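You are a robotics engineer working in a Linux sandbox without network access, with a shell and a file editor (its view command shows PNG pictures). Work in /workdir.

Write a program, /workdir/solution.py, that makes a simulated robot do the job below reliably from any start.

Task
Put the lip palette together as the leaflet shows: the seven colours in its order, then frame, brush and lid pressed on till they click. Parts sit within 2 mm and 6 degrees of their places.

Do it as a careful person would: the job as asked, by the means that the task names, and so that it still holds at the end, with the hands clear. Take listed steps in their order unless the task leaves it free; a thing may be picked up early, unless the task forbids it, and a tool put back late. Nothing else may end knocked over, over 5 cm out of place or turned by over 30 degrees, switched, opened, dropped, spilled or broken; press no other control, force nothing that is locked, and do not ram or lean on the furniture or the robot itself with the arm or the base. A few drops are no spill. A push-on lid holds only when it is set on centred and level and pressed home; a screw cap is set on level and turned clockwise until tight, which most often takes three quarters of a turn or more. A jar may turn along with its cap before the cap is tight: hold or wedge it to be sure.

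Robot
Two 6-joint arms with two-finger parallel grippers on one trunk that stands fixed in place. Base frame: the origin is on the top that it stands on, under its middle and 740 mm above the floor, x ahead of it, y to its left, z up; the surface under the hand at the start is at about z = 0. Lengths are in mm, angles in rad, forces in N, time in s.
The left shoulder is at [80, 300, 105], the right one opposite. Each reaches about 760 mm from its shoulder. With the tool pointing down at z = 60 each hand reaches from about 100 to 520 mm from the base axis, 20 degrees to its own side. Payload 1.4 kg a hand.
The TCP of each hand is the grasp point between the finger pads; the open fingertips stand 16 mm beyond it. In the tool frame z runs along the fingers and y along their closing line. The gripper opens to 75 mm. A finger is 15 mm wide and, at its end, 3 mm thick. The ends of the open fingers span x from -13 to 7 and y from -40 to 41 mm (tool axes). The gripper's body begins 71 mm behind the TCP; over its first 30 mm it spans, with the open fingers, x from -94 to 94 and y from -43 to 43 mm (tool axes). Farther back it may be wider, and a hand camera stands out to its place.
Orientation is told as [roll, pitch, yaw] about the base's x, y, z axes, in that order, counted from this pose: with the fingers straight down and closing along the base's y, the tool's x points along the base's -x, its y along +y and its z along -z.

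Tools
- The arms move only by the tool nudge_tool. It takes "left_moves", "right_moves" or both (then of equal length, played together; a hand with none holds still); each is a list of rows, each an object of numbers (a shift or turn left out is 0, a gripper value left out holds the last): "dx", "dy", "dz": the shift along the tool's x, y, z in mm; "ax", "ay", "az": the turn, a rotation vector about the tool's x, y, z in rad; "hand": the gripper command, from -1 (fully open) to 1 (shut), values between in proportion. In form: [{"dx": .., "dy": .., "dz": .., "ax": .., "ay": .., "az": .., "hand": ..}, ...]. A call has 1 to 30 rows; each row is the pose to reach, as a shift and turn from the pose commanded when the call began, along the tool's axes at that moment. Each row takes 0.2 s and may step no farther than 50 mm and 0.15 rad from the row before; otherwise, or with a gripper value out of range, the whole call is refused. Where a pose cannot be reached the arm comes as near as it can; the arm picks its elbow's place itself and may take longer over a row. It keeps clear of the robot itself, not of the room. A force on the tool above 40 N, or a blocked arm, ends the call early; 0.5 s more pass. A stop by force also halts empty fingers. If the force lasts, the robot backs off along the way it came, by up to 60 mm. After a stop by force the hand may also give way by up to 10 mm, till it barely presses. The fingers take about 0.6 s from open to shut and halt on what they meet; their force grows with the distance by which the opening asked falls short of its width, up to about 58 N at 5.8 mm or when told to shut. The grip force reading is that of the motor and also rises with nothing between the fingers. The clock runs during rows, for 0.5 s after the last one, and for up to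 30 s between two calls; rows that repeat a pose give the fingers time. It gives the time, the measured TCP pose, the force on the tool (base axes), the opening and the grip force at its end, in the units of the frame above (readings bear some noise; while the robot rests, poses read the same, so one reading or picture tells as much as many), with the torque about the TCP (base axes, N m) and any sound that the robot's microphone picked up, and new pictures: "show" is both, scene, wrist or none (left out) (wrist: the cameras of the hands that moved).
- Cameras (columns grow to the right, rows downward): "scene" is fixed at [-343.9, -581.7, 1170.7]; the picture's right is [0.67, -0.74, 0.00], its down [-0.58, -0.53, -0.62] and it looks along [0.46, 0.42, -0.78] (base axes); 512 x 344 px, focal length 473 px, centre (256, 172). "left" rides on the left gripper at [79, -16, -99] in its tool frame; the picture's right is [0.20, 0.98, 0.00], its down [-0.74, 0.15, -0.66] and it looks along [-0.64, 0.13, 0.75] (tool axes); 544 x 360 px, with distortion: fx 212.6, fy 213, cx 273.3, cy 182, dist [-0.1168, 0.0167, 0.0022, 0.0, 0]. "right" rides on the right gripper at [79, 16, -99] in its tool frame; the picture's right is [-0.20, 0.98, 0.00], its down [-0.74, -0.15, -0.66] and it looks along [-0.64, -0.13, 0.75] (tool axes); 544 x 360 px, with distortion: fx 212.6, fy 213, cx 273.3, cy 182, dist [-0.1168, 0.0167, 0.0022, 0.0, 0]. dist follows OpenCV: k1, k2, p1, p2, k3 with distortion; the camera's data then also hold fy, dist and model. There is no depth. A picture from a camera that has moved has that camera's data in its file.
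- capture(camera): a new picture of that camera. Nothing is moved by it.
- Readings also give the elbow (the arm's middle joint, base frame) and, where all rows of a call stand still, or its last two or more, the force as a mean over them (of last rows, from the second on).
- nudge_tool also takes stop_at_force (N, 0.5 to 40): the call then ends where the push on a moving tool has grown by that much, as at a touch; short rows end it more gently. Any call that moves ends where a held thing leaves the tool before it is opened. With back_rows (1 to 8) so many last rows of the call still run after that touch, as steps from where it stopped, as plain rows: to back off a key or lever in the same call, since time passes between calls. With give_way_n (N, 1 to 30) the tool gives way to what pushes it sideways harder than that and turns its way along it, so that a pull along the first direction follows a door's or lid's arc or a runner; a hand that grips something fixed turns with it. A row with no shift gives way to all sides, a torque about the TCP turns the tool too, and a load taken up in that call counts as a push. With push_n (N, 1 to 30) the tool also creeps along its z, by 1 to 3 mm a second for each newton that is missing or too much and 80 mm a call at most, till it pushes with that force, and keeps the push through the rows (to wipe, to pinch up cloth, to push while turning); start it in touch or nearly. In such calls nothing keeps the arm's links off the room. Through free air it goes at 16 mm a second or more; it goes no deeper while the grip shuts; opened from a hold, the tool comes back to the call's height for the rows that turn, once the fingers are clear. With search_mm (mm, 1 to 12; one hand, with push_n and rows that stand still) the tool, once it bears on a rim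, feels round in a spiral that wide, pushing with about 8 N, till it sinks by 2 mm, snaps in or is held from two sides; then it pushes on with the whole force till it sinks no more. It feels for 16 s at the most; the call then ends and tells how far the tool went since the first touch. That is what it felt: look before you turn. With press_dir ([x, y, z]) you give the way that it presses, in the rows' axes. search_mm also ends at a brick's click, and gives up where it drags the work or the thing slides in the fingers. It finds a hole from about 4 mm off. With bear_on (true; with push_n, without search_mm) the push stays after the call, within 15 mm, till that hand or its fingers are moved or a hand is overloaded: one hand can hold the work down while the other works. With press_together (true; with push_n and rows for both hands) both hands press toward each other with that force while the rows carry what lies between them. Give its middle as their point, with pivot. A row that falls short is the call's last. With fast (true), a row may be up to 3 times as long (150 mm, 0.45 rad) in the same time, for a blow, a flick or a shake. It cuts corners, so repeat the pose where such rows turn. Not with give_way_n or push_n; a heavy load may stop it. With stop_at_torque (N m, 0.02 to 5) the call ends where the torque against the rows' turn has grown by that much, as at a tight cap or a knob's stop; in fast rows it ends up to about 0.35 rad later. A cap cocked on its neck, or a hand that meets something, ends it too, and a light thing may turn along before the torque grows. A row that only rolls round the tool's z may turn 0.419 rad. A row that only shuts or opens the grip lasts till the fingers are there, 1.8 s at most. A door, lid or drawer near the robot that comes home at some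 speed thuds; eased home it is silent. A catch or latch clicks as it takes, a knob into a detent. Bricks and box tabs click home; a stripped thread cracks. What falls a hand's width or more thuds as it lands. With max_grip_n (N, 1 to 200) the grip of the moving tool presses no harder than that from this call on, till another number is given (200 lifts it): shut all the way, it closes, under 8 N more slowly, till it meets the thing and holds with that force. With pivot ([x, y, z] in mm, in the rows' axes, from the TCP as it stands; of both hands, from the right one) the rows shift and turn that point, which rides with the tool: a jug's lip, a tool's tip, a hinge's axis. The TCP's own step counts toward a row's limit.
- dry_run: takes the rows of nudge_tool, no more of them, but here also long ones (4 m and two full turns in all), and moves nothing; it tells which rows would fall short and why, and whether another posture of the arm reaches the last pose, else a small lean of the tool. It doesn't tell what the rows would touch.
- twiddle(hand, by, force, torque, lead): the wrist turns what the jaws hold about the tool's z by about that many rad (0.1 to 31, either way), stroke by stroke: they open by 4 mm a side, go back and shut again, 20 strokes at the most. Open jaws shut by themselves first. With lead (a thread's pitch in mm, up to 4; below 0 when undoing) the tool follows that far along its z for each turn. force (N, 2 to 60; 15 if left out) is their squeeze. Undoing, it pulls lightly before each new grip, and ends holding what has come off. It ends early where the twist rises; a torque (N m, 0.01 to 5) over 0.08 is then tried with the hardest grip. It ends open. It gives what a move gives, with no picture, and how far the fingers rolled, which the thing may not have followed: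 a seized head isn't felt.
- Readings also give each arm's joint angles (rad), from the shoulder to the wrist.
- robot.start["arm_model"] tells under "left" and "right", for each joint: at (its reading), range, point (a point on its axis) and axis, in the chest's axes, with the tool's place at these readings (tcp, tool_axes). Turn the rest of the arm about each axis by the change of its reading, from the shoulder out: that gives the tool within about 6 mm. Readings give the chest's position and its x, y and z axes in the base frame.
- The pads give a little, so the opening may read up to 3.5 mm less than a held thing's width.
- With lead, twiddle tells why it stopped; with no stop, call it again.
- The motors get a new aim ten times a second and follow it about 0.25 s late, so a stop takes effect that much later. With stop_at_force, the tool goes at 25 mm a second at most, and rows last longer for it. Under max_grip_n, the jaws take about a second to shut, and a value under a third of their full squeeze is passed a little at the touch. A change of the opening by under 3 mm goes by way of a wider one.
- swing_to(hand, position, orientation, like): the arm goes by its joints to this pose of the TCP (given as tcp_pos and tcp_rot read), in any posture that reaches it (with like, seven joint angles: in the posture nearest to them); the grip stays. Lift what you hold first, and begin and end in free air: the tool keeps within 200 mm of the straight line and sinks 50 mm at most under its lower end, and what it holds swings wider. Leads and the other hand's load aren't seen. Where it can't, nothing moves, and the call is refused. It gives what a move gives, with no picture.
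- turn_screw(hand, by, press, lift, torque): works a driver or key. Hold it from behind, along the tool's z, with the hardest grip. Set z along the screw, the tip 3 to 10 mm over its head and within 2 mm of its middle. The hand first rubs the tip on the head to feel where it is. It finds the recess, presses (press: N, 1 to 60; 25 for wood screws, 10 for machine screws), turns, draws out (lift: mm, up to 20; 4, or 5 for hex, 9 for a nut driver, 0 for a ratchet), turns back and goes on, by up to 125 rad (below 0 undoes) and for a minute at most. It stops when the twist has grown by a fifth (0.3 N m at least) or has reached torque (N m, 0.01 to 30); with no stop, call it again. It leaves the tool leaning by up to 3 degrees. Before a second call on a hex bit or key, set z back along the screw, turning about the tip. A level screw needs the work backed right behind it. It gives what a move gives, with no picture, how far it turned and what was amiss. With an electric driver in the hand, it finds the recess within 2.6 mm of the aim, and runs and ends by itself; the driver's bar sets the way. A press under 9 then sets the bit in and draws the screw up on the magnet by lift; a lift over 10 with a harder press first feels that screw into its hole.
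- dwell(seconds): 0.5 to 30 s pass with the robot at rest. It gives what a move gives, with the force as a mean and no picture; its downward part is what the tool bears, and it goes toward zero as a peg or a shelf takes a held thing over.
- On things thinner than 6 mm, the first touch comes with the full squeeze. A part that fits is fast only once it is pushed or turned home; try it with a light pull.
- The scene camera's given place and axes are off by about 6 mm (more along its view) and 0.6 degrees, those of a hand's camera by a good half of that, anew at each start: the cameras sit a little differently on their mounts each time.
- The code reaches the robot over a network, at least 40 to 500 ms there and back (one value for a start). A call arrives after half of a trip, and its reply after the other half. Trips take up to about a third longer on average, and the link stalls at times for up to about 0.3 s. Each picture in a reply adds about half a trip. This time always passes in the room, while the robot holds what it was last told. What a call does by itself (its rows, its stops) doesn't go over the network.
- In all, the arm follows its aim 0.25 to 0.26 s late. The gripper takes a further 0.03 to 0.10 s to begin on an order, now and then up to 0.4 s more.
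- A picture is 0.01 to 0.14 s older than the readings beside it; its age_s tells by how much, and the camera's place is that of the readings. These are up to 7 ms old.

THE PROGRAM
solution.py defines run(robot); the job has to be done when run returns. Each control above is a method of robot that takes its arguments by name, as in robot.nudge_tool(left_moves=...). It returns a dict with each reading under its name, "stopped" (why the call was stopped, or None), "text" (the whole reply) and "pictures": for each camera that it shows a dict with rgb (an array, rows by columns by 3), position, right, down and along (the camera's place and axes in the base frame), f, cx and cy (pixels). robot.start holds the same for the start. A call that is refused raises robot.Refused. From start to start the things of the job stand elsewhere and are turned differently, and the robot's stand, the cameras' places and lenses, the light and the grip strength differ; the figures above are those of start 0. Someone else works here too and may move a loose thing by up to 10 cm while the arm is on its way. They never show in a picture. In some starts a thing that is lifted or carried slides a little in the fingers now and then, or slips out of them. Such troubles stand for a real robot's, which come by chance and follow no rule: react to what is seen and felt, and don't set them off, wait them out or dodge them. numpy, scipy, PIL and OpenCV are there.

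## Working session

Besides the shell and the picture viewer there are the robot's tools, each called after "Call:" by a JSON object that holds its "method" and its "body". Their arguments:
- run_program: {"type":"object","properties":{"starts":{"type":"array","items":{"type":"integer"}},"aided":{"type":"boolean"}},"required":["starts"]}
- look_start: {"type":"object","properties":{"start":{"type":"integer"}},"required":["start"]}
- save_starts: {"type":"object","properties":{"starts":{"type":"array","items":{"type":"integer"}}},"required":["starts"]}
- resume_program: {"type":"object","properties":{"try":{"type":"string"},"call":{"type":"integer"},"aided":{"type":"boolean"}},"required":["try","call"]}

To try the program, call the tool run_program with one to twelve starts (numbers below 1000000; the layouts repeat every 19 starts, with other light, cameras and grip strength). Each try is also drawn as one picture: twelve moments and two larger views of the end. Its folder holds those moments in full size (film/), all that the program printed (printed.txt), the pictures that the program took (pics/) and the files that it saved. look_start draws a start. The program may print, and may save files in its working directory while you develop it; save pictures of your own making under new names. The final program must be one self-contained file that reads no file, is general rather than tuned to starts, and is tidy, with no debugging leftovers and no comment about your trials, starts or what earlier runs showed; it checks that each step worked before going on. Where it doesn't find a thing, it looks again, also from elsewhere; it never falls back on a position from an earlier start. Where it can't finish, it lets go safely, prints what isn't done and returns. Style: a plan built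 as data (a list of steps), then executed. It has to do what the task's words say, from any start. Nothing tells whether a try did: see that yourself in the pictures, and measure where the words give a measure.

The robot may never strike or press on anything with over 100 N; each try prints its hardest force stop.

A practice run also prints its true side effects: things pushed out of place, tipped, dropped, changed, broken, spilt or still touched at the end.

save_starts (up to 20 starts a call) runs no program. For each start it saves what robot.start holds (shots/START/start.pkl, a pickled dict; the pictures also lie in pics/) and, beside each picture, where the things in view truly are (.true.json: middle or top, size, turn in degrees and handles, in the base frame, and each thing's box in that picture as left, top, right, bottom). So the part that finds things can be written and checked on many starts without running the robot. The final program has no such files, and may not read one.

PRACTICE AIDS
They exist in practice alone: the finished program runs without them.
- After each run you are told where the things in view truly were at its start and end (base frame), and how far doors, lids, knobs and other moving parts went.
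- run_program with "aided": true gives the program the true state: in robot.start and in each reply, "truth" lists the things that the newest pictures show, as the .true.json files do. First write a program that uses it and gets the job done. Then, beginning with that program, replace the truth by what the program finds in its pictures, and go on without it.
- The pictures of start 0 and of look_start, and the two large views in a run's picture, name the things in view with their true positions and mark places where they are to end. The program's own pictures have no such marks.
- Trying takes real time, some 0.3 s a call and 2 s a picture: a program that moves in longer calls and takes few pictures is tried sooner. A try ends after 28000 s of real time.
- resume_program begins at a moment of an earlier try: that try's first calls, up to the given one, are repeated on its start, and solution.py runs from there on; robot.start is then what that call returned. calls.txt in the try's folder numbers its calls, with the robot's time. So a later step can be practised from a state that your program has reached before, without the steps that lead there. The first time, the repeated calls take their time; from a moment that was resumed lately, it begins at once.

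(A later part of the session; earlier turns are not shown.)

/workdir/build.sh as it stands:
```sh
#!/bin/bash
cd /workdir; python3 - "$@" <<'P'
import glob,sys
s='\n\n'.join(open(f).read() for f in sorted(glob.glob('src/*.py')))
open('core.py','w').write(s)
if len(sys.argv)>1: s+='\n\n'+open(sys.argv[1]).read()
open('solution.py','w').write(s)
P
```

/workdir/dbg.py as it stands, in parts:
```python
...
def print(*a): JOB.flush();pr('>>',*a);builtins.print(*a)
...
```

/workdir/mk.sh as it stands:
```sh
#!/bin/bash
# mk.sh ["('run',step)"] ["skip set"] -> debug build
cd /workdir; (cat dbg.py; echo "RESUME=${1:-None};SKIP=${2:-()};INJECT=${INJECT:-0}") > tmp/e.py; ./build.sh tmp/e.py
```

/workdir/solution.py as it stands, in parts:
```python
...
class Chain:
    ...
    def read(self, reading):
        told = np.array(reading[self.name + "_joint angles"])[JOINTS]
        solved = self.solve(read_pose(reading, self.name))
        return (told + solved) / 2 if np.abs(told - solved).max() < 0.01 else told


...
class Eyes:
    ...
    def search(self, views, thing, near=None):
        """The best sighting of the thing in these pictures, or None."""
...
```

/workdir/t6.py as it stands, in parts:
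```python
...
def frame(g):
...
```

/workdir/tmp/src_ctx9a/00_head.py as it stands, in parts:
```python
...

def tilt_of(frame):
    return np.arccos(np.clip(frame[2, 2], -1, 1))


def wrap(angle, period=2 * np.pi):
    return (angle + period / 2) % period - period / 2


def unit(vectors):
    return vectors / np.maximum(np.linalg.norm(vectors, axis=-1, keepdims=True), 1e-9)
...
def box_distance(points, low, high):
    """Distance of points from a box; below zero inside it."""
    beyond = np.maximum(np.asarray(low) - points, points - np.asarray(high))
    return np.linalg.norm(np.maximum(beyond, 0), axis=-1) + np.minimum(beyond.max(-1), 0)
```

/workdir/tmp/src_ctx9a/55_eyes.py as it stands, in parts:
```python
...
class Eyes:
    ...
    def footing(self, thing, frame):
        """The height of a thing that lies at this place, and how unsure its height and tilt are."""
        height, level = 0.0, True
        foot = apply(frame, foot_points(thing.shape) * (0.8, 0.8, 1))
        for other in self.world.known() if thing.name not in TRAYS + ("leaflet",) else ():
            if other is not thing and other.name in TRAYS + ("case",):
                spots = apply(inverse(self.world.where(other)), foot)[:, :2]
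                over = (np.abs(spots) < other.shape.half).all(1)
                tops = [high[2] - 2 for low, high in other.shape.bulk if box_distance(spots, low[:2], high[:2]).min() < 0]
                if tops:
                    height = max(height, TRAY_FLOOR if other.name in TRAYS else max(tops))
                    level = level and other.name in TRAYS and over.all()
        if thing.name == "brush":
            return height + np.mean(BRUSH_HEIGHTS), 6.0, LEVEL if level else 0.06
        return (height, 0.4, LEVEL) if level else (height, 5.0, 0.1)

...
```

```bash
cd /workdir && ./build.sh && cat > tmp/unused.py <<'E'
import ast,re,collections
s=open('solution.py').read()
t=ast.parse(s)
names=collections.Counter()
for n in ast.walk(t):
    if isinstance(n,ast.Name) and isinstance(n.ctx,ast.Load): names[n.id]+=1
    if isinstance(n,ast.Attribute) and isinstance(n.ctx,ast.Load): names[n.attr]+=1
    if isinstance(n,ast.Constant) and isinstance(n.value,str): names[n.value]+=1
defs=set()
for n in ast.walk(t):
    if isinstance(n,(ast.FunctionDef,ast.ClassDef)): defs.add(n.name)
    if isinstance(n,ast.Name) and isinstance(n.ctx,ast.Store): defs.add(n.id)
    if isinstance(n,ast.Attribute) and isinstance(n.ctx,ast.Store): defs.add(n.attr)
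    if isinstance(n,ast.alias): defs.add(n.asname or n.name)
    if isinstance(n,ast.arg): defs.add(n.arg)
print('unused:',sorted(d for d in defs if not names[d]))
# unused args
for f in ast.walk(t):
    if isinstance(f,ast.FunctionDef):
        used={n.id for n in ast.walk(f) if isinstance(n,ast.Name) and isinstance(n.ctx,ast.Load)}
        st={n.id for n in ast.walk(f) if isinstance(n,ast.Name) and isinstance(n.ctx,ast.Store)}
        for a in [a.arg for a in f.args.args]+list(st):
            if a not in used and a not in('self','_'): print('  unused in',f.name,a)
L=s.split('\n'); print(len(L),'lines; >120:',[(i+1,len(l)) for i,l in enumerate(L) if len(l)>120], '>110:',sum(len(l)>110 for l in L))
print([l for l in L if re.search(r'#',l) and not l.strip().startswith('# ---')])
E
python3 tmp/unused.py; cat dbg.py | head -120
```

```text
unused: ['_', 'run', 'tilt_of', 'total', 'wrap']
  unused in sketch_scores total
  unused in sort_pans total
1881 lines; >120: [(1173, 122)] >110: 18
['# What changes across an edge, going outward, in the channels (light, red, blue) of a View.', "# Corners of the finger on the camera's side and of the other: tool x, out from the pad, tool z.", '# Glare adds white light to a colour; the more of it a reading needs, the less likely that reading is.', "# An arm's errors: base shift and tilt, joint offsets, joint gains, passing joint play, camera mount.", "# How high over a part's foot the fingertips may end, how far off its middle they may take it, and", '# how much wider than the part they open. The first of each is best; the others serve where room is short.', '# How far a held thing may creep between two pictures, and how far it may slide.', '# A fading shake of the joints, in senses that hardly move the tool, lets them settle despite friction.',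 '# Places of the left tool (x, y, z, yaw, pitch) from which its camera takes in its half of the table.', "# Where to try a part, in the case's axes, till it goes in."]
# development wrapper: logs calls, fits and (aided) truth; never feeds truth to the program
import pickle,time,traceback
np.set_printoptions(precision=1,suppress=True,linewidth=220)
TN={'palette case':'case','palette frame':'frame','lip brush':'brush','clear palette lid':'lid','cover tray':'first tray','refill tray':'second tray','palette leaflet':'leaflet',**{c+' colour pan':c for c in COLOURS}}
def tposes(tr):
    T={TN[t['name']]:flat(*t['centre'][:2],t['centre'][2] if 'brush' in t['name'] else t['foot_top_z'][0],np.radians(t['yaw'])) for t in tr if t['name'] in TN}
    return T
OUT=open('out.txt','w')
import builtins
def pr(*a): builtins.print(*a,file=OUT,flush=True)
COUNT_DRY=True;FAULTS={}
class Spy:
    def __init__(s,r,n=0): s.r=r;s.start=r.start;s.Refused=r.Refused;s.log=[r.start]+[{}]*n;s.truth={};s.fresh=set();s.take(r.start)
    def take(s,r):
        s.fresh=set()
        for t in r.get('truth',[]):
            if t['name'] in TN: s.truth[TN[t['name']]]=t;s.fresh.add(TN[t['name']])
    def __getattr__(s,n):
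        def f(**k):
            r=getattr(s.r,n)(**k)
            if n=='dry_run': s.log.append(dict(call=(n,k),text=r['text'])) if COUNT_DRY else 0;return r
            s.log.append(dict(r,call=(n,k)));s.take(r);return r
        return f
class DEyes(Eyes):
    def kind(s,t): return t.name=='case' and (t.shape is FRAMED_CASE or set(s.job.filled))
    def take(s,a,p):
        v=super().take(a,p);v.i=len(s.job.robot.log)-1;v.rec=s.job.robot.log[-1].setdefault('fits',[]) if v.i else [];s.job.robot.log[-1]['toolcam']=s.world.expect(v,s.world.tool(a,a.joints))[0];return v
    def fit(s,v,t,*k):
        guess=s.world.expect(v,s.world.place(t))[0];g,m=super().fit(v,t,*k)
        if g and g.count>=14 and (not k or m>=25):
            if not k: v.rec.append((t.name,s.kind(t),g.pose,guess,m<25))
            if m>=25 or t.name==s.job.focus or t.name=='case': s.job.fits.append('%s%s:%.2f/%d%s%s'%('~' if k else '' if m<25 else '!',t.name[:3],g.quality,g.count,'/m%.0f'%m if 8<m<1e9 else '','/c%.0f'%off_colour(v,t,g) if off_colour(v,t,g)>8 else ''))
        return g,m
    def follow_held(s,v,t):
        old=t.pose;super().follow_held(v,t);d=step_between(old,t.pose)
        if np.linalg.norm(d[:3])>.8 or np.linalg.norm(d[3:])>.02: s.job.fits.append('SLID%s'%np.r_[d[:3],np.degrees(d[3:])])
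    def adopt(s,t,g):
        old=s.world.where(t)[:3,3] if t.pose is not None else None
        super().adopt(t,g);g.view.rec.append((t.name,s.kind(t),g.fit.pose,g.fit.pose,True));pr('   ADOPT',t.name,'v',g.view.i,'q%.2f n%d m%.0f'%(g.fit.quality,g.fit.count,g.fit.merit),old,'->',s.world.where(t)[:3,3],np.degrees(yaw_of(s.world.where(t))).round(),s.job.robot.truth.get(t.name,{}).get('centre'),s.job.robot.truth.get(t.name,{}).get('yaw'))
class DJob(Job):
    def __init__(s,r):
        super().__init__(r);s.eyes=DEyes(s.world);s.eyes.job=s;s.fits=[];s.focus=None;s.pending=None
    def flush(s):
        if s.pending: pr(s.pending,*s.fits,s.cmp());s.pending=None;s.fits=[]
    def cmp(s):
        raw=s.robot.truth;T=tposes(raw.values());W=s.world;n=s.focus
        if n not in T or 'case' not in T: return ''
        o='| T'+('' if n in s.robot.fresh else '?')+' %s %d t%d'%(T[n][:3,3].astype(int),raw[n]['yaw'],raw[n]['tilt']);t=W.things[n]
        c=inverse(T['case'])@T[n];near=np.linalg.norm(c[:2,3])<130
        if near: o+=' inC %s z%s'%(c[:2,3],raw[n]['foot_top_z'])
        if t.pose is not None:
            e=W.where(t)
            if near and s.case.pose is not None: ec=inverse(W.where(s.case))@e;o+=' dC %s %.1f'%(ec[:3,3]-c[:3,3],np.degrees(wrap(yaw_of(ec)-yaw_of(c),np.pi)))
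            else: o+=' d %s %.1f'%(e[:3,3]-T[n][:3,3],np.degrees(wrap(yaw_of(e)-yaw_of(T[n]),np.pi)))
        return o
    def note(s,a,r):
        super().note(a,r);n,k=s.robot.log[-1]['call']
        s.pending=' '.join(map(str,[len(s.robot.log)-1,a.name[0],n[:2]+('P' if r.get('pictures') else ''),s.tool(a)[:3,3],'Fz%.0f'%a.force[2],'w%.0f'%a.width,'STOP '+r['stopped'][:110] if r['stopped'] else '',*[l[:150] for l in r['text'].split('\n') if not l.startswith(('left_','right_','time','chest','stopped')) and 'joints allow' not in l and l]]))
    def play(s,a,path,*b,**k):
        s.flush();t=s.held(a);w=FAULTS.get(t.name) if t else None
        if w is not None and len(path)>6 and a.opening==0 and np.abs(path[-1]-a.aim).max()>(.25 if w<1 else .01) and (w<1 or np.linalg.norm((s.world.where(t)-s.world.where(s.case))[:2,3])<110):
            del FAULTS[t.name];n=max(2,int((len(path)-6)*min(w,1)));super().play(a,path[:n][:30]);s.flush();pr('   FAULT',t.name,w)
            a.opening=min(75,a.width+9);super().play(a,[a.aim]*3);s.flush();a.opening=0;super().play(a,[a.aim]*2);a.aim,a.astray=a.joints,True;raise Trouble('injected slip')
        return super().play(a,path,*b,**k)
    def align(s,*a,**k): s.flush();return super().align(*a,**k)
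    def fetch(s,t,seats): s.flush();s.focus=t.name;return super().fetch(t,seats)
    def pick(s,t,a,g): s.flush();pr('   PICK',t.name,a.name,'lean %.2f'%(np.pi-tilt_of(g.tool)),'o %.1f'%g.opening,'at',g.tool[:3,3]);return super().pick(t,a,g)
    def allows(s,a,t,*k):
        r=super().allows(a,t,*k)
        if body_distance(s.world,t)<=NEAR_BODY: s.flush();pr('   ALLOWS',a.name,t[:3,3],'lean %.2f'%(np.pi-tilt_of(t)),k,r)
        return r
    def set_down(s,t,p): s.flush();pr('   SETDOWN',p[:3,3]);return super().set_down(t,p)
    def over_seat(s,t,seat): r=super().over_seat(t,seat);s.fits.append('OVER%.1f'%r);return r
    def check_pans(s): s.flush();s.focus='all';return super().check_pans()
    def state(s):
        W=s.world
        return dict(start=s.robot.start,n=len(s.robot.log)-1,cov=W.covariance.copy(),order=s.order,filled=s.filled,framed=s.case.shape is FRAMED_CASE,last={t.name:p for t,p in s.last_seen.items()},things={t.name:(t.pose,t.parent and t.parent.name) for t in W.known()},**{a.name:(a.aim,a.opening,a.astray,a.parked,W.errors[a].copy(),W.joints[a]) for a in s.arms})
    @classmethod
    def load(cls,robot,d):
        sp=Spy(robot,d['n']);sp.start=sp.log[0]=d['start'];s=cls(sp);W=s.world;W.covariance=d['cov'];par={None:None,**{a.name:a for a in s.arms},**W.things};s.order=d['order'];s.eyes.calibrated=set(s.arms)
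        s.last_seen={W.things[n]:p for n,p in d['last'].items()}
        s.fill(d.get('filled',set()))
        if d['framed']: s.case.shape=FRAMED_CASE
        for a in s.arms: a.aim,a.opening,a.astray,a.parked,W.errors[a],W.joints[a]=d[a.name];a.note(robot.start)
        for n,(p,q) in d['things'].items(): W.things[n].pose=p;W.things[n].parent=par[q]
        return s
import builtins
def print(*a): JOB.flush();pr('>>',*a);builtins.print(*a)
def run(robot):
    global JOB
    first=0
    if RESUME: first=RESUME[1];job=DJob.load(robot,pickle.load(open('/workdir/runs/%s/states.pkl'%RESUME[0],'rb'))[first])
    else: job=DJob(Spy(robot))
    if INJECT:
        rng=np.random.default_rng(int(abs(robot.start['left_tcp_pos'][2]*1000+robot.start['right_tcp_pos'][0]*10)))
        FAULTS.update({n:float(rng.choice([.3,.5,.7,.9,1,1])) for n in [*rng.choice(list(COLOURS),3,False),*rng.choice(['frame','brush','lid'],2,False)]});pr('FAULTS',FAULTS)
    JOB=job;S={};t0=time.time()
    try:
        for i,step in enumerate(PLAN):
            if i<first or i in SKIP: continue
            job.flush();S[i]=job.state();pr('== step',i,step,'after call',len(job.robot.log)-1,'t%.0f'%(time.time()-t0),job.order if i==2 else '')
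            if not carry_out(job,*step): job.give_up();print('Not done:',step);break
        else: print('The palette is put together.')
    except Exception: pr(traceback.format_exc());raise
    finally:
        job.flush();pr('end t%.0f'%(time.time()-t0));pickle.dump(S,open('states.pkl','wb'))
        for r in job.robot.log:
            for p in r.get('pictures',{}).values(): p['rgb']=np.asarray(p['rgb'],np.uint8)
        pickle.dump(job.robot.log,open('log.pkl','wb'))
```

```bash
cd /workdir && python3 - <<'E'
import re
p='src/00_head.py';s=open(p).read()
a='''def tilt_of(frame):
    return np.arccos(np.clip(frame[2, 2], -1, 1))


def wrap(angle, period=2 * np.pi):
    return (angle + period / 2) % period - period / 2


'''
assert a in s
open(p,'w').write(s.replace(a,''))
d=open('dbg.py').read()
d=d.replace("import pickle,time,traceback\n","import pickle,time,traceback\ndef tilt_of(frame): return np.arccos(np.clip(frame[2, 2], -1, 1))\ndef wrap(angle, period=2 * np.pi): return (angle + period / 2) % period - period / 2\n",1)
open('dbg.py','w').write(d)
p='src/55_eyes.py';s=open(p).read()
a='''                tops = [high[2] - 2 for low, high in other.shape.bulk if box_distance(spots, low[:2], high[:2]).min() < 0]
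'''
b='''                tops = [high[2] - 2 for low, high in other.shape.bulk
                        if box_distance(spots, low[:2], high[:2]).min() < 0]
'''
assert a in s
open(p,'w').write(s.replace(a,b))
E
grep -ln "tilt_of\|wrap(" *.py | tr '\n' ' '; ./build.sh && python3 tmp/unused.py | head -4 && python3 -c "import solution" && cp solution.py tmp/sol_v1.py
```

```text
core.py dbg.py e8.py e9.py solution.py v4.py unused: ['_', 'run', 'total']
  unused in sketch_scores total
  unused in sort_pans total
1874 lines; >120: [] >110: 17
```

Call:
{"method": "run_program", "body": {"starts": [120,121,122,123,124,125,126,127,128,129,130,131], "aided": false}}

```text
start 120: the program ran to its end; ended at 797 s after 179 calls; force stops 0; side effects: none; picture: runs/038_start120/film.png
truly, at the start (base frame, mm): palette case middle [318.0, -115.0, 5.0], turned 96.0 degrees; beige colour pan middle [227.0, 327.0, 7.0], turned -9.0 degrees; gold colour pan middle [409.0, -28.0, 7.0], turned 83.0 degrees; orange colour pan middle [165.0, 94.0, 7.0], turned -79.0 degrees; pink colour pan middle [250.0, 161.0, 12.0], turned -108.0 degrees; red colour pan middle [424.0, 242.0, 12.0], turned -125.0 degrees; purple colour pan middle [443.0, 80.0, 12.0], turned -97.0 degrees; brown colour pan middle [366.0, 183.0, 12.0], turned -117.0 degrees; palette frame middle [193.0, -110.0, 10.0], turned 112.0 degrees; lip brush middle [431.0, -384.0, 19.0], turned -96.0 degrees; clear palette lid middle [358.0, -376.0, 13.0], turned -96.0 degrees; cover tray middle [344.0, -375.0, 10.0], turned -96.0 degrees; refill tray middle [348.0, 184.0, 5.0], turned -90.0 degrees; palette leaflet middle [613.0, -84.0, 133.0], turned -94.0 degrees
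truly, at the end (base frame, mm): palette case middle [317.0, -115.0, 5.0], turned 95.0 degrees; beige colour pan middle [319.0, -196.0, 12.0], turned 95.0 degrees; gold colour pan middle [316.0, -170.0, 12.0], turned 95.0 degrees; orange colour pan middle [314.0, -143.0, 12.0], turned -85.0 degrees; pink colour pan middle [311.0, -116.0, 12.0], turned -85.0 degrees; red colour pan middle [308.0, -89.0, 12.0], turned 96.0 degrees; purple colour pan middle [306.0, -63.0, 12.0], turned -84.0 degrees; brown colour pan middle [303.0, -35.0, 12.0], turned 96.0 degrees; palette frame middle [317.0, -115.0, 15.0], turned 96.0 degrees; lip brush middle [335.0, -114.0, 24.0], turned -84.0 degrees; clear palette lid middle [317.0, -115.0, 24.0], turned -84.0 degrees; cover tray middle [344.0, -375.0, 10.0], turned -96.0 degrees; refill tray middle [348.0, 184.0, 5.0], turned -90.0 degrees
lay: the beige is not where it was
The palette is put together.

start 121: the program ran to its end; ended at 768 s after 186 calls; force stops 0; side effects: none; picture: runs/038_start121/film.png
truly, at the start (base frame, mm): palette case middle [233.0, -192.0, 5.0], turned -168.0 degrees; beige colour pan middle [284.0, -51.0, 7.0], turned -116.0 degrees; gold colour pan middle [201.0, 182.0, 7.0], turned 19.0 degrees; orange colour pan middle [415.0, 47.0, 12.0], turned -171.0 degrees; pink colour pan middle [309.0, 307.0, 7.0], turned -155.0 degrees; red colour pan middle [255.0, 63.0, 12.0], turned -137.0 degrees; purple colour pan middle [247.0, -108.0, 7.0], turned 158.0 degrees; brown colour pan middle [448.0, -121.0, 7.0], turned 37.0 degrees; palette frame middle [269.0, -395.0, 15.0], turned -90.0 degrees; lip brush middle [433.0, -395.0, 19.0], turned -90.0 degrees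; clear palette lid middle [359.0, -395.0, 13.0], turned -90.0 degrees; cover tray middle [345.0, -395.0, 10.0], turned -90.0 degrees; refill tray middle [331.0, 121.0, 5.0], turned -102.0 degrees; palette leaflet middle [621.0, -139.0, 133.0], turned -88.0 degrees
truly, at the end (base frame, mm): palette case middle [233.0, -192.0, 5.0], turned -167.0 degrees; beige colour pan middle [313.0, -180.0, 12.0], turned -167.0 degrees; gold colour pan middle [287.0, -186.0, 12.0], turned 13.0 degrees; orange colour pan middle [260.0, -191.0, 12.0], turned -167.0 degrees; pink colour pan middle [234.0, -197.0, 12.0], turned -167.0 degrees; red colour pan middle [208.0, -204.0, 12.0], turned -167.0 degrees; purple colour pan middle [182.0, -209.0, 12.0], turned -167.0 degrees; brown colour pan middle [155.0, -215.0, 12.0], turned 13.0 degrees; palette frame middle [233.0, -192.0, 15.0], turned -167.0 degrees; lip brush middle [229.0, -174.0, 24.0], turned -167.0 degrees; clear palette lid middle [233.0, -192.0, 24.0], turned 13.0 degrees; cover tray middle [345.0, -395.0, 10.0], turned -90.0 degrees
The palette is put together.

start 122: the program ran to its end; ended at 733 s after 195 calls; force stops 0; side effects: none; picture: runs/038_start122/film.png
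truly, at the start (base frame, mm): palette case middle [173.0, -1.0, 5.0], turned -137.0 degrees; beige colour pan middle [331.0, -118.0, 7.0], turned 58.0 degrees; gold colour pan middle [432.0, 171.0, 12.0], turned -169.0 degrees; orange colour pan middle [320.0, 214.0, 12.0], turned 37.0 degrees; pink colour pan middle [369.0, -47.0, 7.0], turned -114.0 degrees; red colour pan middle [171.0, 141.0, 7.0], turned 24.0 degrees; purple colour pan middle [365.0, 389.0, 7.0], turned -88.0 degrees; brown colour pan middle [163.0, 206.0, 7.0], turned -112.0 degrees; palette frame middle [272.0, -288.0, 15.0], turned -89.0 degrees; lip brush middle [435.0, -285.0, 19.0], turned -89.0 degrees; clear palette lid middle [362.0, -286.0, 13.0], turned -89.0 degrees; refill tray middle [354.0, 252.0, 5.0], turned -88.0 degrees; cover tray middle [348.0, -286.0, 10.0], turned -89.0 degrees; palette leaflet middle [597.0, -29.0, 133.0], turned -89.0 degrees
truly, at the end (base frame, mm): palette case middle [173.0, -1.0, 5.0], turned -137.0 degrees; beige colour pan middle [236.0, 50.0, 12.0], turned 43.0 degrees; gold colour pan middle [217.0, 32.0, 12.0], turned 43.0 degrees; orange colour pan middle [196.0, 13.0, 12.0], turned -137.0 degrees; pink colour pan middle [177.0, -6.0, 12.0], turned -137.0 degrees; red colour pan middle [157.0, -24.0, 12.0], turned 43.0 degrees; purple colour pan middle [138.0, -42.0, 12.0], turned -137.0 degrees; brown colour pan middle [118.0, -61.0, 12.0], turned -136.0 degrees; palette frame middle [173.0, -1.0, 15.0], turned -137.0 degrees; lip brush middle [161.0, 12.0, 24.0], turned -137.0 degrees; clear palette lid middle [173.0, -1.0, 24.0], turned -137.0 degrees; cover tray middle [348.0, -286.0, 10.0], turned -89.0 degrees; refill tray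 middle [354.0, 252.0, 5.0], turned -88.0 degrees
lay: the beige has been moved
The palette is put together.

start 123: the program ran to its end; ended at 1015 s after 242 calls; force stops 0; side effects: none; picture: runs/038_start123/film.png
truly, at the start (base frame, mm): palette case middle [177.0, 8.0, 5.0], turned -20.0 degrees; beige colour pan middle [150.0, 195.0, 7.0], turned 159.0 degrees; gold colour pan middle [273.0, 274.0, 12.0], turned -54.0 degrees; orange colour pan middle [385.0, 188.0, 12.0], turned -63.0 degrees; pink colour pan middle [372.0, 272.0, 12.0], turned -95.0 degrees; red colour pan middle [201.0, 361.0, 12.0], turned -136.0 degrees; purple colour pan middle [135.0, 460.0, 7.0], turned -76.0 degrees; brown colour pan middle [237.0, 129.0, 7.0], turned 147.0 degrees; palette frame middle [228.0, -218.0, 15.0], turned -96.0 degrees; lip brush middle [391.0, -234.0, 19.0], turned -96.0 degrees; clear palette lid middle [318.0, -227.0, 13.0], turned -96.0 degrees; refill tray middle [295.0, 285.0, 5.0], turned -90.0 degrees; cover tray middle [304.0, -225.0, 10.0], turned -96.0 degrees; palette leaflet middle [560.0, -27.0, 133.0], turned -93.0 degrees
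truly, at the end (base frame, mm): palette case middle [178.0, 9.0, 5.0], turned -20.0 degrees; beige colour pan middle [104.0, 43.0, 12.0], turned 160.0 degrees; gold colour pan middle [129.0, 33.0, 12.0], turned 160.0 degrees; orange colour pan middle [154.0, 24.0, 12.0], turned -20.0 degrees; pink colour pan middle [179.0, 15.0, 12.0], turned 160.0 degrees; red colour pan middle [205.0, 5.0, 12.0], turned 160.0 degrees; purple colour pan middle [230.0, -4.0, 12.0], turned 160.0 degrees; brown colour pan middle [256.0, -13.0, 12.0], turned 160.0 degrees; palette frame middle [178.0, 9.0, 15.0], turned -20.0 degrees; lip brush middle [171.0, -8.0, 24.0], turned 160.0 degrees; clear palette lid middle [178.0, 9.0, 24.0], turned 160.0 degrees; refill tray middle [295.0, 285.0, 5.0], turned -90.0 degrees; cover tray middle [304.0, -225.0, 10.0], turned -96.0 degrees
lay: the beige has been moved
lay: the case has been moved
lay: the case is not where it was
lay: the brown has been moved
press_on: the case has been moved
The palette is put together.

start 124: the program ran to its end; ended at 669 s after 174 calls; force stops 0; side effects: none; picture: runs/038_start124/film.png
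truly, at the start (base frame, mm): palette case middle [186.0, 22.0, 5.0], turned -90.0 degrees; beige colour pan middle [392.0, 346.0, 12.0], turned 39.0 degrees; gold colour pan middle [398.0, 29.0, 7.0], turned 13.0 degrees; orange colour pan middle [268.0, 448.0, 7.0], turned 36.0 degrees; pink colour pan middle [277.0, -26.0, 7.0], turned 127.0 degrees; red colour pan middle [256.0, 108.0, 7.0], turned -139.0 degrees; purple colour pan middle [307.0, 39.0, 7.0], turned 171.0 degrees; brown colour pan middle [341.0, 243.0, 12.0], turned 87.0 degrees; palette frame middle [221.0, -255.0, 15.0], turned -97.0 degrees; lip brush middle [383.0, -275.0, 19.0], turned -97.0 degrees; clear palette lid middle [310.0, -266.0, 13.0], turned -97.0 degrees; refill tray middle [295.0, 285.0, 5.0], turned -90.0 degrees; cover tray middle [296.0, -264.0, 10.0], turned -97.0 degrees; palette leaflet middle [565.0, 63.0, 133.0], turned -92.0 degrees
truly, at the end (base frame, mm): palette case middle [185.0, 23.0, 5.0], turned -90.0 degrees; beige colour pan middle [190.0, 103.0, 12.0], turned -90.0 degrees; gold colour pan middle [191.0, 77.0, 12.0], turned -90.0 degrees; orange colour pan middle [191.0, 50.0, 12.0], turned -89.0 degrees; pink colour pan middle [190.0, 23.0, 12.0], turned 90.0 degrees; red colour pan middle [190.0, -4.0, 12.0], turned 90.0 degrees; purple colour pan middle [191.0, -31.0, 12.0], turned 91.0 degrees; brown colour pan middle [191.0, -58.0, 12.0], turned -90.0 degrees; palette frame middle [185.0, 23.0, 15.0], turned -89.0 degrees; lip brush middle [167.0, 23.0, 24.0], turned -89.0 degrees; clear palette lid middle [185.0, 23.0, 24.0], turned -90.0 degrees; refill tray middle [295.0, 285.0, 5.0], turned -90.0 degrees; cover tray middle [296.0, -264.0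, 10.0], turned -97.0 degrees
lay: the beige is not where it was
The palette is put together.

start 125: the program ran to its end; ended at 848 s after 205 calls; force stops 0; side effects: none; picture: runs/038_start125/film.png
truly, at the start (base frame, mm): palette case middle [278.0, -66.0, 5.0], turned -112.0 degrees; beige colour pan middle [205.0, 188.0, 12.0], turned 0.0 degrees; gold colour pan middle [173.0, 127.0, 7.0], turned 173.0 degrees; orange colour pan middle [170.0, -144.0, 7.0], turned -109.0 degrees; pink colour pan middle [406.0, -133.0, 7.0], turned -69.0 degrees; red colour pan middle [180.0, 57.0, 7.0], turned 174.0 degrees; purple colour pan middle [385.0, 266.0, 12.0], turned 113.0 degrees; brown colour pan middle [257.0, 262.0, 12.0], turned -7.0 degrees; palette frame middle [231.0, -326.0, 15.0], turned -88.0 degrees; lip brush middle [394.0, -319.0, 19.0], turned -88.0 degrees; clear palette lid middle [320.0, -322.0, 13.0], turned -88.0 degrees; cover tray middle [306.0, -323.0, 10.0], turned -88.0 degrees; refill tray middle [295.0, 235.0, 5.0], turned -78.0 degrees; palette leaflet middle [550.0, -30.0, 133.0], turned -90.0 degrees
truly, at the end (base frame, mm): palette case middle [278.0, -66.0, 5.0], turned -112.0 degrees; beige colour pan middle [313.0, 8.0, 12.0], turned -112.0 degrees; gold colour pan middle [303.0, -18.0, 12.0], turned 68.0 degrees; orange colour pan middle [293.0, -43.0, 12.0], turned -112.0 degrees; pink colour pan middle [283.0, -68.0, 12.0], turned -112.0 degrees; red colour pan middle [273.0, -93.0, 12.0], turned -112.0 degrees; purple colour pan middle [263.0, -118.0, 12.0], turned 68.0 degrees; brown colour pan middle [253.0, -143.0, 12.0], turned -112.0 degrees; palette frame middle [278.0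, -66.0, 15.0], turned -112.0 degrees; lip brush middle [261.0, -59.0, 24.0], turned -112.0 degrees; clear palette lid middle [278.0, -66.0, 24.0], turned -112.0 degrees; cover tray middle [306.0, -323.0, 10.0], turned -88.0 degrees; refill tray middle [295.0, 235.0, 5.0], turned -78.0 degrees
press_on: the brush is not where it was
press_on: the brush is not where it was
press_on: the brush is not where it was
press_on: the brush is not where it was
press_on: the brush is not where it was
The palette is put together.

start 126: the program ran to its end; ended at 825 s after 200 calls; force stops 0; side effects: none; picture: runs/038_start126/film.png
truly, at the start (base frame, mm): palette case middle [331.0, -48.0, 5.0], turned 171.0 degrees; beige colour pan middle [427.0, 339.0, 12.0], turned 34.0 degrees; gold colour pan middle [371.0, 252.0, 12.0], turned 23.0 degrees; orange colour pan middle [134.0, 295.0, 7.0], turned 22.0 degrees; pink colour pan middle [146.0, 192.0, 7.0], turned -8.0 degrees; red colour pan middle [265.0, 283.0, 12.0], turned 168.0 degrees; purple colour pan middle [185.0, 63.0, 7.0], turned -64.0 degrees; brown colour pan middle [367.0, 301.0, 12.0], turned 9.0 degrees; palette frame middle [276.0, -280.0, 15.0], turned -91.0 degrees; lip brush middle [440.0, -282.0, 19.0], turned -91.0 degrees; clear palette lid middle [366.0, -281.0, 13.0], turned -91.0 degrees; refill tray middle [353.0, 260.0, 5.0], turned -94.0 degrees; cover tray middle [352.0, -281.0, 10.0], turned -91.0 degrees; palette leaflet middle [609.0, -40.0, 133.0], turned -88.0 degrees
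truly, at the end (base frame, mm): palette case middle [331.0, -48.0, 5.0], turned 171.0 degrees; beige colour pan middle [411.0, -66.0, 12.0], turned 171.0 degrees; gold colour pan middle [384.0, -62.0, 12.0], turned -9.0 degrees; orange colour pan middle [357.0, -58.0, 12.0], turned -9.0 degrees; pink colour pan middle [331.0, -54.0, 12.0], turned -9.0 degrees; red colour pan middle [303.0, -50.0, 12.0], turned 171.0 degrees; purple colour pan middle [277.0, -46.0, 12.0], turned 171.0 degrees; brown colour pan middle [250.0, -42.0, 12.0], turned -9.0 degrees; palette frame middle [331.0, -48.0, 15.0], turned 171.0 degrees; lip brush middle [334.0, -31.0, 24.0], turned 171.0 degrees; clear palette lid middle [331.0, -48.0, 24.0], turned 171.0 degrees; cover tray middle [352.0, -281.0, 10.0], turned -91.0 degrees; refill tray middle [353.0, 260.0, 5.0], turned -94.0 degrees
The palette is put together.

start 127: the program ran to its end; ended at 667 s after 169 calls; force stops 0; side effects: none; picture: runs/038_start127/film.png
truly, at the start (base frame, mm): palette case middle [224.0, -82.0, 5.0], turned -5.0 degrees; beige colour pan middle [428.0, 193.0, 12.0], turned 44.0 degrees; gold colour pan middle [253.0, 276.0, 7.0], turned -152.0 degrees; pink colour pan middle [286.0, 332.0, 7.0], turned -95.0 degrees; red colour pan middle [422.0, 133.0, 12.0], turned 78.0 degrees; purple colour pan middle [330.0, 217.0, 12.0], turned 95.0 degrees; brown colour pan middle [420.0, -226.0, 7.0], turned 5.0 degrees; palette frame middle [221.0, -196.0, 10.0], turned -163.0 degrees; lip brush middle [383.0, -406.0, 19.0], turned -84.0 degrees; clear palette lid middle [310.0, -413.0, 13.0], turned -84.0 degrees; cover tray middle [296.0, -415.0, 10.0], turned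 -84.0 degrees; refill tray middle [345.0, 135.0, 5.0], turned -90.0 degrees; palette leaflet middle [615.0, -129.0, 133.0], turned -90.0 degrees
truly, at the end (base frame, mm): palette case middle [224.0, -82.0, 5.0], turned -5.0 degrees; beige colour pan middle [144.0, -70.0, 12.0], turned -5.0 degrees; gold colour pan middle [171.0, -72.0, 12.0], turned 175.0 degrees; orange colour pan middle [198.0, -74.0, 12.0], turned -5.0 degrees; pink colour pan middle [225.0, -77.0, 12.0], turned 175.0 degrees; red colour pan middle [252.0, -79.0, 12.0], turned -5.0 degrees; purple colour pan middle [279.0, -81.0, 12.0], turned 175.0 degrees; brown colour pan middle [306.0, -83.0, 12.0], turned -5.0 degrees; palette frame middle [224.0, -82.0, 15.0], turned -5.0 degrees; lip brush middle [223.0, -100.0, 24.0], turned -5.0 degrees; clear palette lid middle [224.0, -82.0, 24.0], turned -5.0 degrees; cover tray middle [296.0, -415.0, 10.0], turned -84.0 degrees
The palette is put together.

start 128: the program ran to its end; ended at 766 s after 187 calls; force stops 0; side effects: none; picture: runs/038_start128/film.png
truly, at the start (base frame, mm): palette case middle [366.0, 33.0, 5.0], turned -14.0 degrees; beige colour pan middle [425.0, 378.0, 7.0], turned 114.0 degrees; gold colour pan middle [321.0, 218.0, 12.0], turned 94.0 degrees; orange colour pan middle [460.0, -115.0, 7.0], turned -168.0 degrees; pink colour pan middle [380.0, -59.0, 7.0], turned -61.0 degrees; red colour pan middle [231.0, 13.0, 7.0], turned 178.0 degrees; brown colour pan middle [227.0, -52.0, 7.0], turned -39.0 degrees; palette frame middle [277.0, -272.0, 15.0], turned -91.0 degrees; lip brush middle [440.0, -275.0, 19.0], turned -91.0 degrees; clear palette lid middle [367.0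, -274.0, 13.0], turned -91.0 degrees; cover tray middle [353.0, -273.0, 10.0], turned -91.0 degrees; refill tray middle [345.0, 235.0, 5.0], turned -90.0 degrees; palette leaflet middle [592.0, -64.0, 133.0], turned -90.0 degrees
truly, at the end (base frame, mm): palette case middle [367.0, 33.0, 5.0], turned -14.0 degrees; beige colour pan middle [290.0, 59.0, 12.0], turned -14.0 degrees; gold colour pan middle [316.0, 52.0, 12.0], turned 166.0 degrees; orange colour pan middle [342.0, 45.0, 12.0], turned 166.0 degrees; pink colour pan middle [368.0, 38.0, 12.0], turned 165.0 degrees; red colour pan middle [394.0, 32.0, 12.0], turned 166.0 degrees; purple colour pan middle [420.0, 25.0, 12.0], turned -14.0 degrees; brown colour pan middle [447.0, 18.0, 12.0], turned -14.0 degrees; palette frame middle [367.0, 33.0, 15.0], turned -14.0 degrees; lip brush middle [362.0, 15.0, 24.0], turned 166.0 degrees; clear palette lid middle [367.0, 33.0, 24.0], turned 166.0 degrees; cover tray middle [353.0, -273.0, 10.0], turned -91.0 degrees; refill tray middle [345.0, 235.0, 5.0], turned -90.0 degrees
press_on: the right arm did not get there: stopped in row 8 (right hand): the held thing left the tool; the commanded pose is now the measured one
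The palette is put together.

start 129: the program ran to its end; ended at 716 s after 175 calls; force stops 0; side effects: none; picture: runs/038_start129/film.png
truly, at the start (base frame, mm): palette case middle [283.0, 96.0, 5.0], turned -165.0 degrees; beige colour pan middle [135.0, 78.0, 7.0], turned 79.0 degrees; gold colour pan middle [257.0, 275.0, 12.0], turned 8.0 degrees; orange colour pan middle [347.0, 484.0, 7.0], turned -143.0 degrees; pink colour pan middle [241.0, -58.0, 7.0], turned 70.0 degrees; red colour pan middle [202.0, 282.0, 12.0], turned -34.0 degrees; purple colour pan middle [293.0, 348.0, 12.0], turned -7.0 degrees; brown colour pan middle [179.0, -59.0, 7.0], turned 177.0 degrees; palette frame middle [225.0, -243.0, 15.0], turned -91.0 degrees; lip brush middle [389.0, -245.0, 19.0], turned -91.0 degrees; clear palette lid middle [315.0, -244.0, 13.0], turned -91.0 degrees; refill tray middle [295.0, 285.0, 5.0], turned -90.0 degrees; cover tray middle [301.0, -244.0, 10.0], turned -91.0 degrees; palette leaflet middle [569.0, -64.0, 133.0], turned -89.0 degrees
truly, at the end (base frame, mm): palette case middle [283.0, 96.0, 5.0], turned -166.0 degrees; beige colour pan middle [363.0, 110.0, 12.0], turned 15.0 degrees; gold colour pan middle [337.0, 104.0, 12.0], turned 14.0 degrees; orange colour pan middle [311.0, 96.0, 12.0], turned -166.0 degrees; pink colour pan middle [284.0, 90.0, 12.0], turned -166.0 degrees; red colour pan middle [258.0, 83.0, 12.0], turned 15.0 degrees; purple colour pan middle [232.0, 76.0, 12.0], turned 15.0 degrees; brown colour pan middle [206.0, 70.0, 12.0], turned 15.0 degrees; palette frame middle [283.0, 96.0, 15.0], turned -166.0 degrees; lip brush middle [279.0, 113.0, 24.0], turned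 -166.0 degrees; clear palette lid middle [283.0, 96.0, 24.0], turned -166.0 degrees; refill tray middle [295.0, 285.0, 5.0], turned -90.0 degrees; cover tray middle [301.0, -244.0, 10.0], turned -91.0 degrees
The palette is put together.

start 130: the program ran to its end; ended at 869 s after 236 calls; force stops 0; side effects: none; picture: runs/038_start130/film.png
truly, at the start (base frame, mm): palette case middle [334.0, 188.0, 5.0], turned -66.0 degrees; gold colour pan middle [336.0, 399.0, 12.0], turned -9.0 degrees; orange colour pan middle [430.0, 465.0, 12.0], turned -72.0 degrees; pink colour pan middle [438.0, 126.0, 7.0], turned -169.0 degrees; red colour pan middle [232.0, 268.0, 7.0], turned 142.0 degrees; purple colour pan middle [405.0, 370.0, 12.0], turned 90.0 degrees; brown colour pan middle [90.0, 437.0, 7.0], turned -95.0 degrees; palette frame middle [135.0, 44.0, 10.0], turned 97.0 degrees; lip brush middle [442.0, -101.0, 19.0], turned -95.0 degrees; clear palette lid middle [369.0, -94.0, 13.0], turned -95.0 degrees; refill tray middle [345.0, 435.0, 5.0], turned -90.0 degrees; cover tray middle [355.0, -93.0, 10.0], turned -95.0 degrees; palette leaflet middle [618.0, 134.0, 133.0], turned -89.0 degrees
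truly, at the end (base frame, mm): palette case middle [334.0, 188.0, 5.0], turned -66.0 degrees; beige colour pan middle [306.0, 265.0, 12.0], turned 114.0 degrees; gold colour pan middle [317.0, 240.0, 12.0], turned -66.0 degrees; orange colour pan middle [328.0, 216.0, 12.0], turned 114.0 degrees; pink colour pan middle [339.0, 191.0, 12.0], turned 114.0 degrees; red colour pan middle [350.0, 166.0, 12.0], turned 114.0 degrees; purple colour pan middle [361.0, 142.0, 12.0], turned -66.0 degrees; brown colour pan middle [373.0, 116.0, 12.0], turned 114.0 degrees; palette frame middle [334.0, 188.0, 15.0], turned -66.0 degrees; lip brush middle [317.0, 181.0, 24.0], turned -66.0 degrees; clear palette lid middle [334.0, 188.0, 24.0], turned -66.0 degrees; refill tray middle [345.0, 435.0, 5.0], turned -90.0 degrees
The palette is put together.

start 131: the program ran to its end; ended at 713 s after 161 calls; force stops 0; side effects: none; picture: runs/038_start131/film.png
truly, at the start (base frame, mm): palette case middle [321.0, 279.0, 5.0], turned -88.0 degrees; beige colour pan middle [185.0, 381.0, 7.0], turned 147.0 degrees; gold colour pan middle [159.0, 486.0, 7.0], turned -129.0 degrees; orange colour pan middle [441.0, 480.0, 12.0], turned -145.0 degrees; pink colour pan middle [210.0, 185.0, 7.0], turned -114.0 degrees; red colour pan middle [457.0, 267.0, 7.0], turned -122.0 degrees; purple colour pan middle [364.0, 614.0, 12.0], turned 86.0 degrees; brown colour pan middle [462.0, 200.0, 7.0], turned -132.0 degrees; palette frame middle [144.0, 15.0, 10.0], turned -64.0 degrees; lip brush middle [453.0, 32.0, 19.0], turned -90.0 degrees; clear palette lid middle [379.0, 32.0, 13.0], turned -90.0 degrees; refill tray middle [352.0, 527.0,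 5.0], turned -87.0 degrees; cover tray middle [365.0, 32.0, 10.0], turned -90.0 degrees
truly, at the end (base frame, mm): beige colour pan middle [323.0, 361.0, 12.0], turned -88.0 degrees; gold colour pan middle [324.0, 334.0, 12.0], turned 92.0 degrees; orange colour pan middle [325.0, 307.0, 12.0], turned 92.0 degrees; pink colour pan middle [325.0, 280.0, 12.0], turned 92.0 degrees; red colour pan middle [326.0, 252.0, 12.0], turned 91.0 degrees; purple colour pan middle [327.0, 226.0, 12.0], turned -88.0 degrees; brown colour pan middle [328.0, 199.0, 12.0], turned -88.0 degrees; palette frame middle [320.0, 279.0, 15.0], turned -88.0 degrees; lip brush middle [302.0, 279.0, 24.0], turned 92.0 degrees; clear palette lid middle [320.0, 279.0, 24.0], turned 92.0 degrees; refill tray middle [352.0, 527.0, 5.0], turned -87.0 degrees
The palette is put together.
```

```bash
cd /workdir; ls runs/038_start125 runs/038_start125/pics | head -30; cat runs/038_start125/printed.txt; head -5 runs/038_start125/calls.txt | cut -c1-300
```

```text
runs/038_start125:
calls.txt
film
film.png
pics
printed.txt
solution.py

runs/038_start125/pics:
000_left.json
000_left.png
000_right.json
000_right.png
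000_scene.json
000_scene.png
007_left.json
007_left.png
009_left.json
009_left.png
010_left.json
010_left.png
012_left.json
012_left.png
013_left.json
013_left.png
017_left.json
017_left.png
018_left.json
018_left.png
021_right.json
press_on: the brush is not where it was
press_on: the brush is not where it was
press_on: the brush is not where it was
press_on: the brush is not where it was
press_on: the brush is not where it was
The palette is put together.
1 1.3 s nudge_tool
2 2.2 s swing_to
3 8.6 s nudge_tool
4 9.6 s nudge_tool
5 10.5 s swing_to
```

View /workdir/runs/038_start125/film.png

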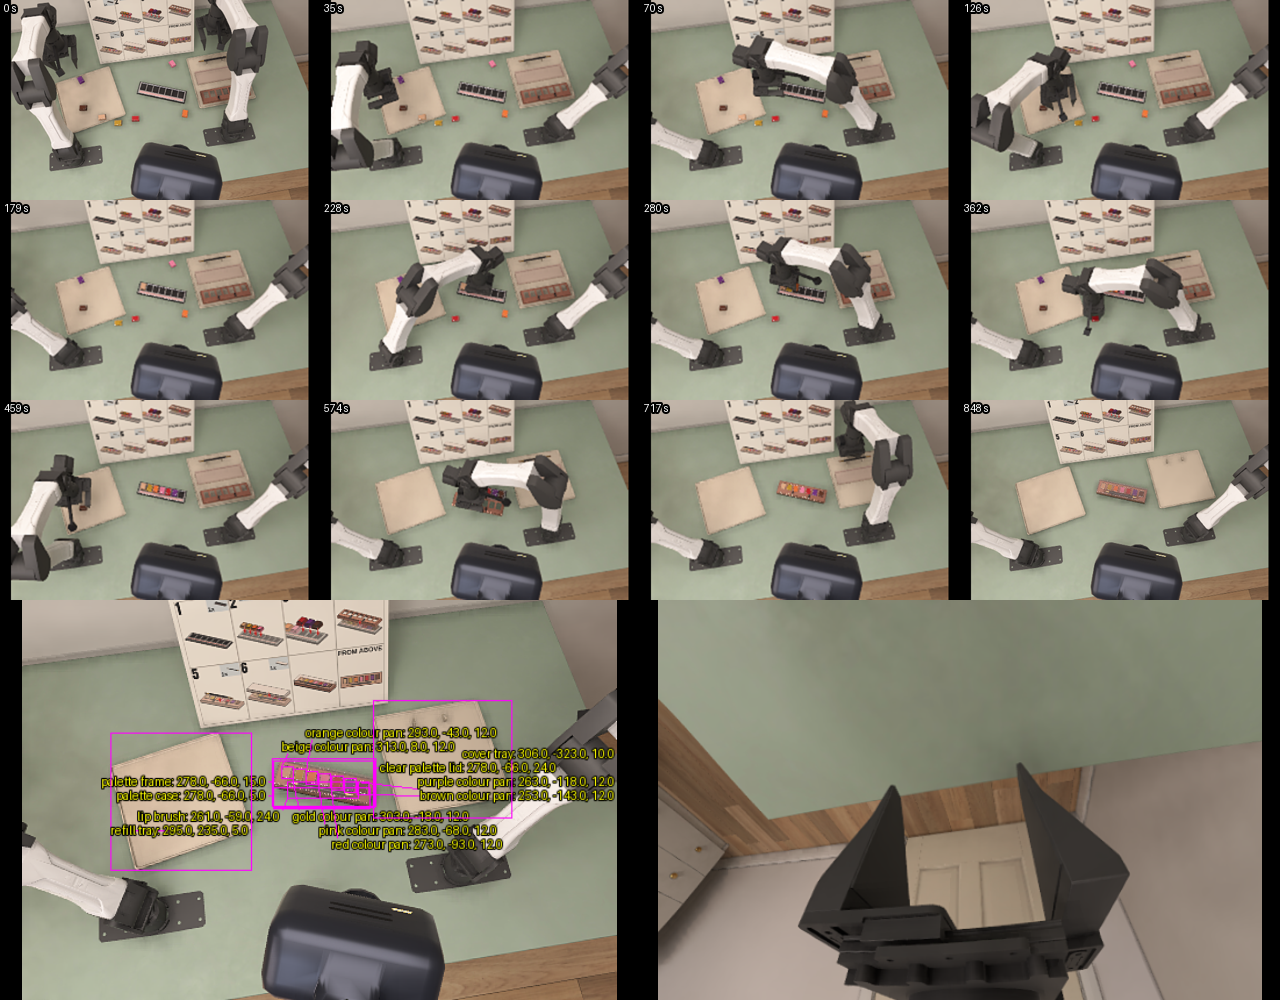

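```bash
cd /workdir && ./mk.sh && tail -1 solution.py; cat sm.py; cat crop.py | head -40
```

```text
RESUME=None;SKIP=();INJECT=0
# sm.py runprefix : compact summary of each run dir
import glob,sys,re
for d in sorted(glob.glob('/workdir/runs/%s*'%sys.argv[1])):
    try: T=open(d+'/out.txt').read().split('\n')
    except OSError: print(d,'no out.txt');continue
    o=[];step=0;call=0
    for l in T:
        m=re.match(r'(\d+) [lr] ',l)
        if m: call=int(m[1])
        if l.startswith('== step'): step=int(l.split()[2]);o.append('\n  [%d@%d]'%(step,call) if step in(2,9) else '[%d]'%step)
        elif l.startswith('>>'): o.append('\n    %d %s\n   '%(call,l[:140]))
        elif 'ADOPT' in l and step>0: o.append('ADOPT-%s@%d'%(l.split()[1],call))
        elif 'SETDOWN' in l: o.append('relay@%d'%call)
        elif 'PICK' in l and ' 0.00' not in l: o.append('lean'+l.split()[4])
        elif l.startswith(('end','Trace','  File')) or 'Error' in l: o.append(l[:120])
        if m:
            o+=re.findall(r'OVER(\S+)',l)
            for s in re.findall(r'SLID\[([^\]]*)\]',l): o.append('slid@%d(%s)'%(call,','.join(s.split()[i] for i in(0,2,4))))
            if 'heard' in l: o.append('%s@%d/%s'%(re.findall(r'heard: (\w+)',l)[0],call,re.findall(r'Fz(\S+)',l)[0]))
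            if 'STOP' in l: o.append('STOP@%d'%call)
            if '!cas' in l and step>0: o.append('!cas@%d'%call)
    print(d.split('/')[-1],' '.join(o))
# crop.py run "calls" names scale x0,y0,x1,y1 (in upright picture px) cols [g]
from lab import *
import sys,glob
run=glob.glob('runs/%s*'%sys.argv[1])[0];L=pickle.load(open(run+'/log.pkl','rb'));sc=float(sys.argv[4])
names=sys.argv[3].split(',');x0,y0,x1,y1=[int(float(a)*sc) for a in sys.argv[5].split(',')]
arms={h:Chain(L[0],h) for h in('left','right')};ims=[]
for i in eval(sys.argv[2]):
    r=L[i]
    for h,p in r.get('pictures',{}).items():
        if h=='scene': continue
        v=View(p,arms[h],arms[h].read(r),r[h+'_width'])
        if 'toolcam' in r: v.hide_gripper(r['toolcam'])
        F={n:(FRAMED_CASE if fr is True else case_shape(fr) if fr else SHAPES[n],p,g,ok) for n,fr,p,g,ok in r.get('fits',[])};it=[]
        for n,(s,p,g,ok) in F.items():
            if n in names or 'all' in names:
                it.append((s,p,(0,255,255) if ok else (255,255,0),[(F[m][1],lo,hi) for m in F if m!=n for lo,hi in F[m][0].solids]))
                if len(sys.argv)>7: it.append((s,g,(255,0,255)))
        im=np.ascontiguousarray(draw(v,it,sc)[y0:y1,x0:x1]);cv2.putText(im,str(i),(4,14),0,.5,(255,255,0));ims.append(im)
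save('tmp/a.png',tile(ims,int(sys.argv[6]) if len(sys.argv)>6 else 3))
```

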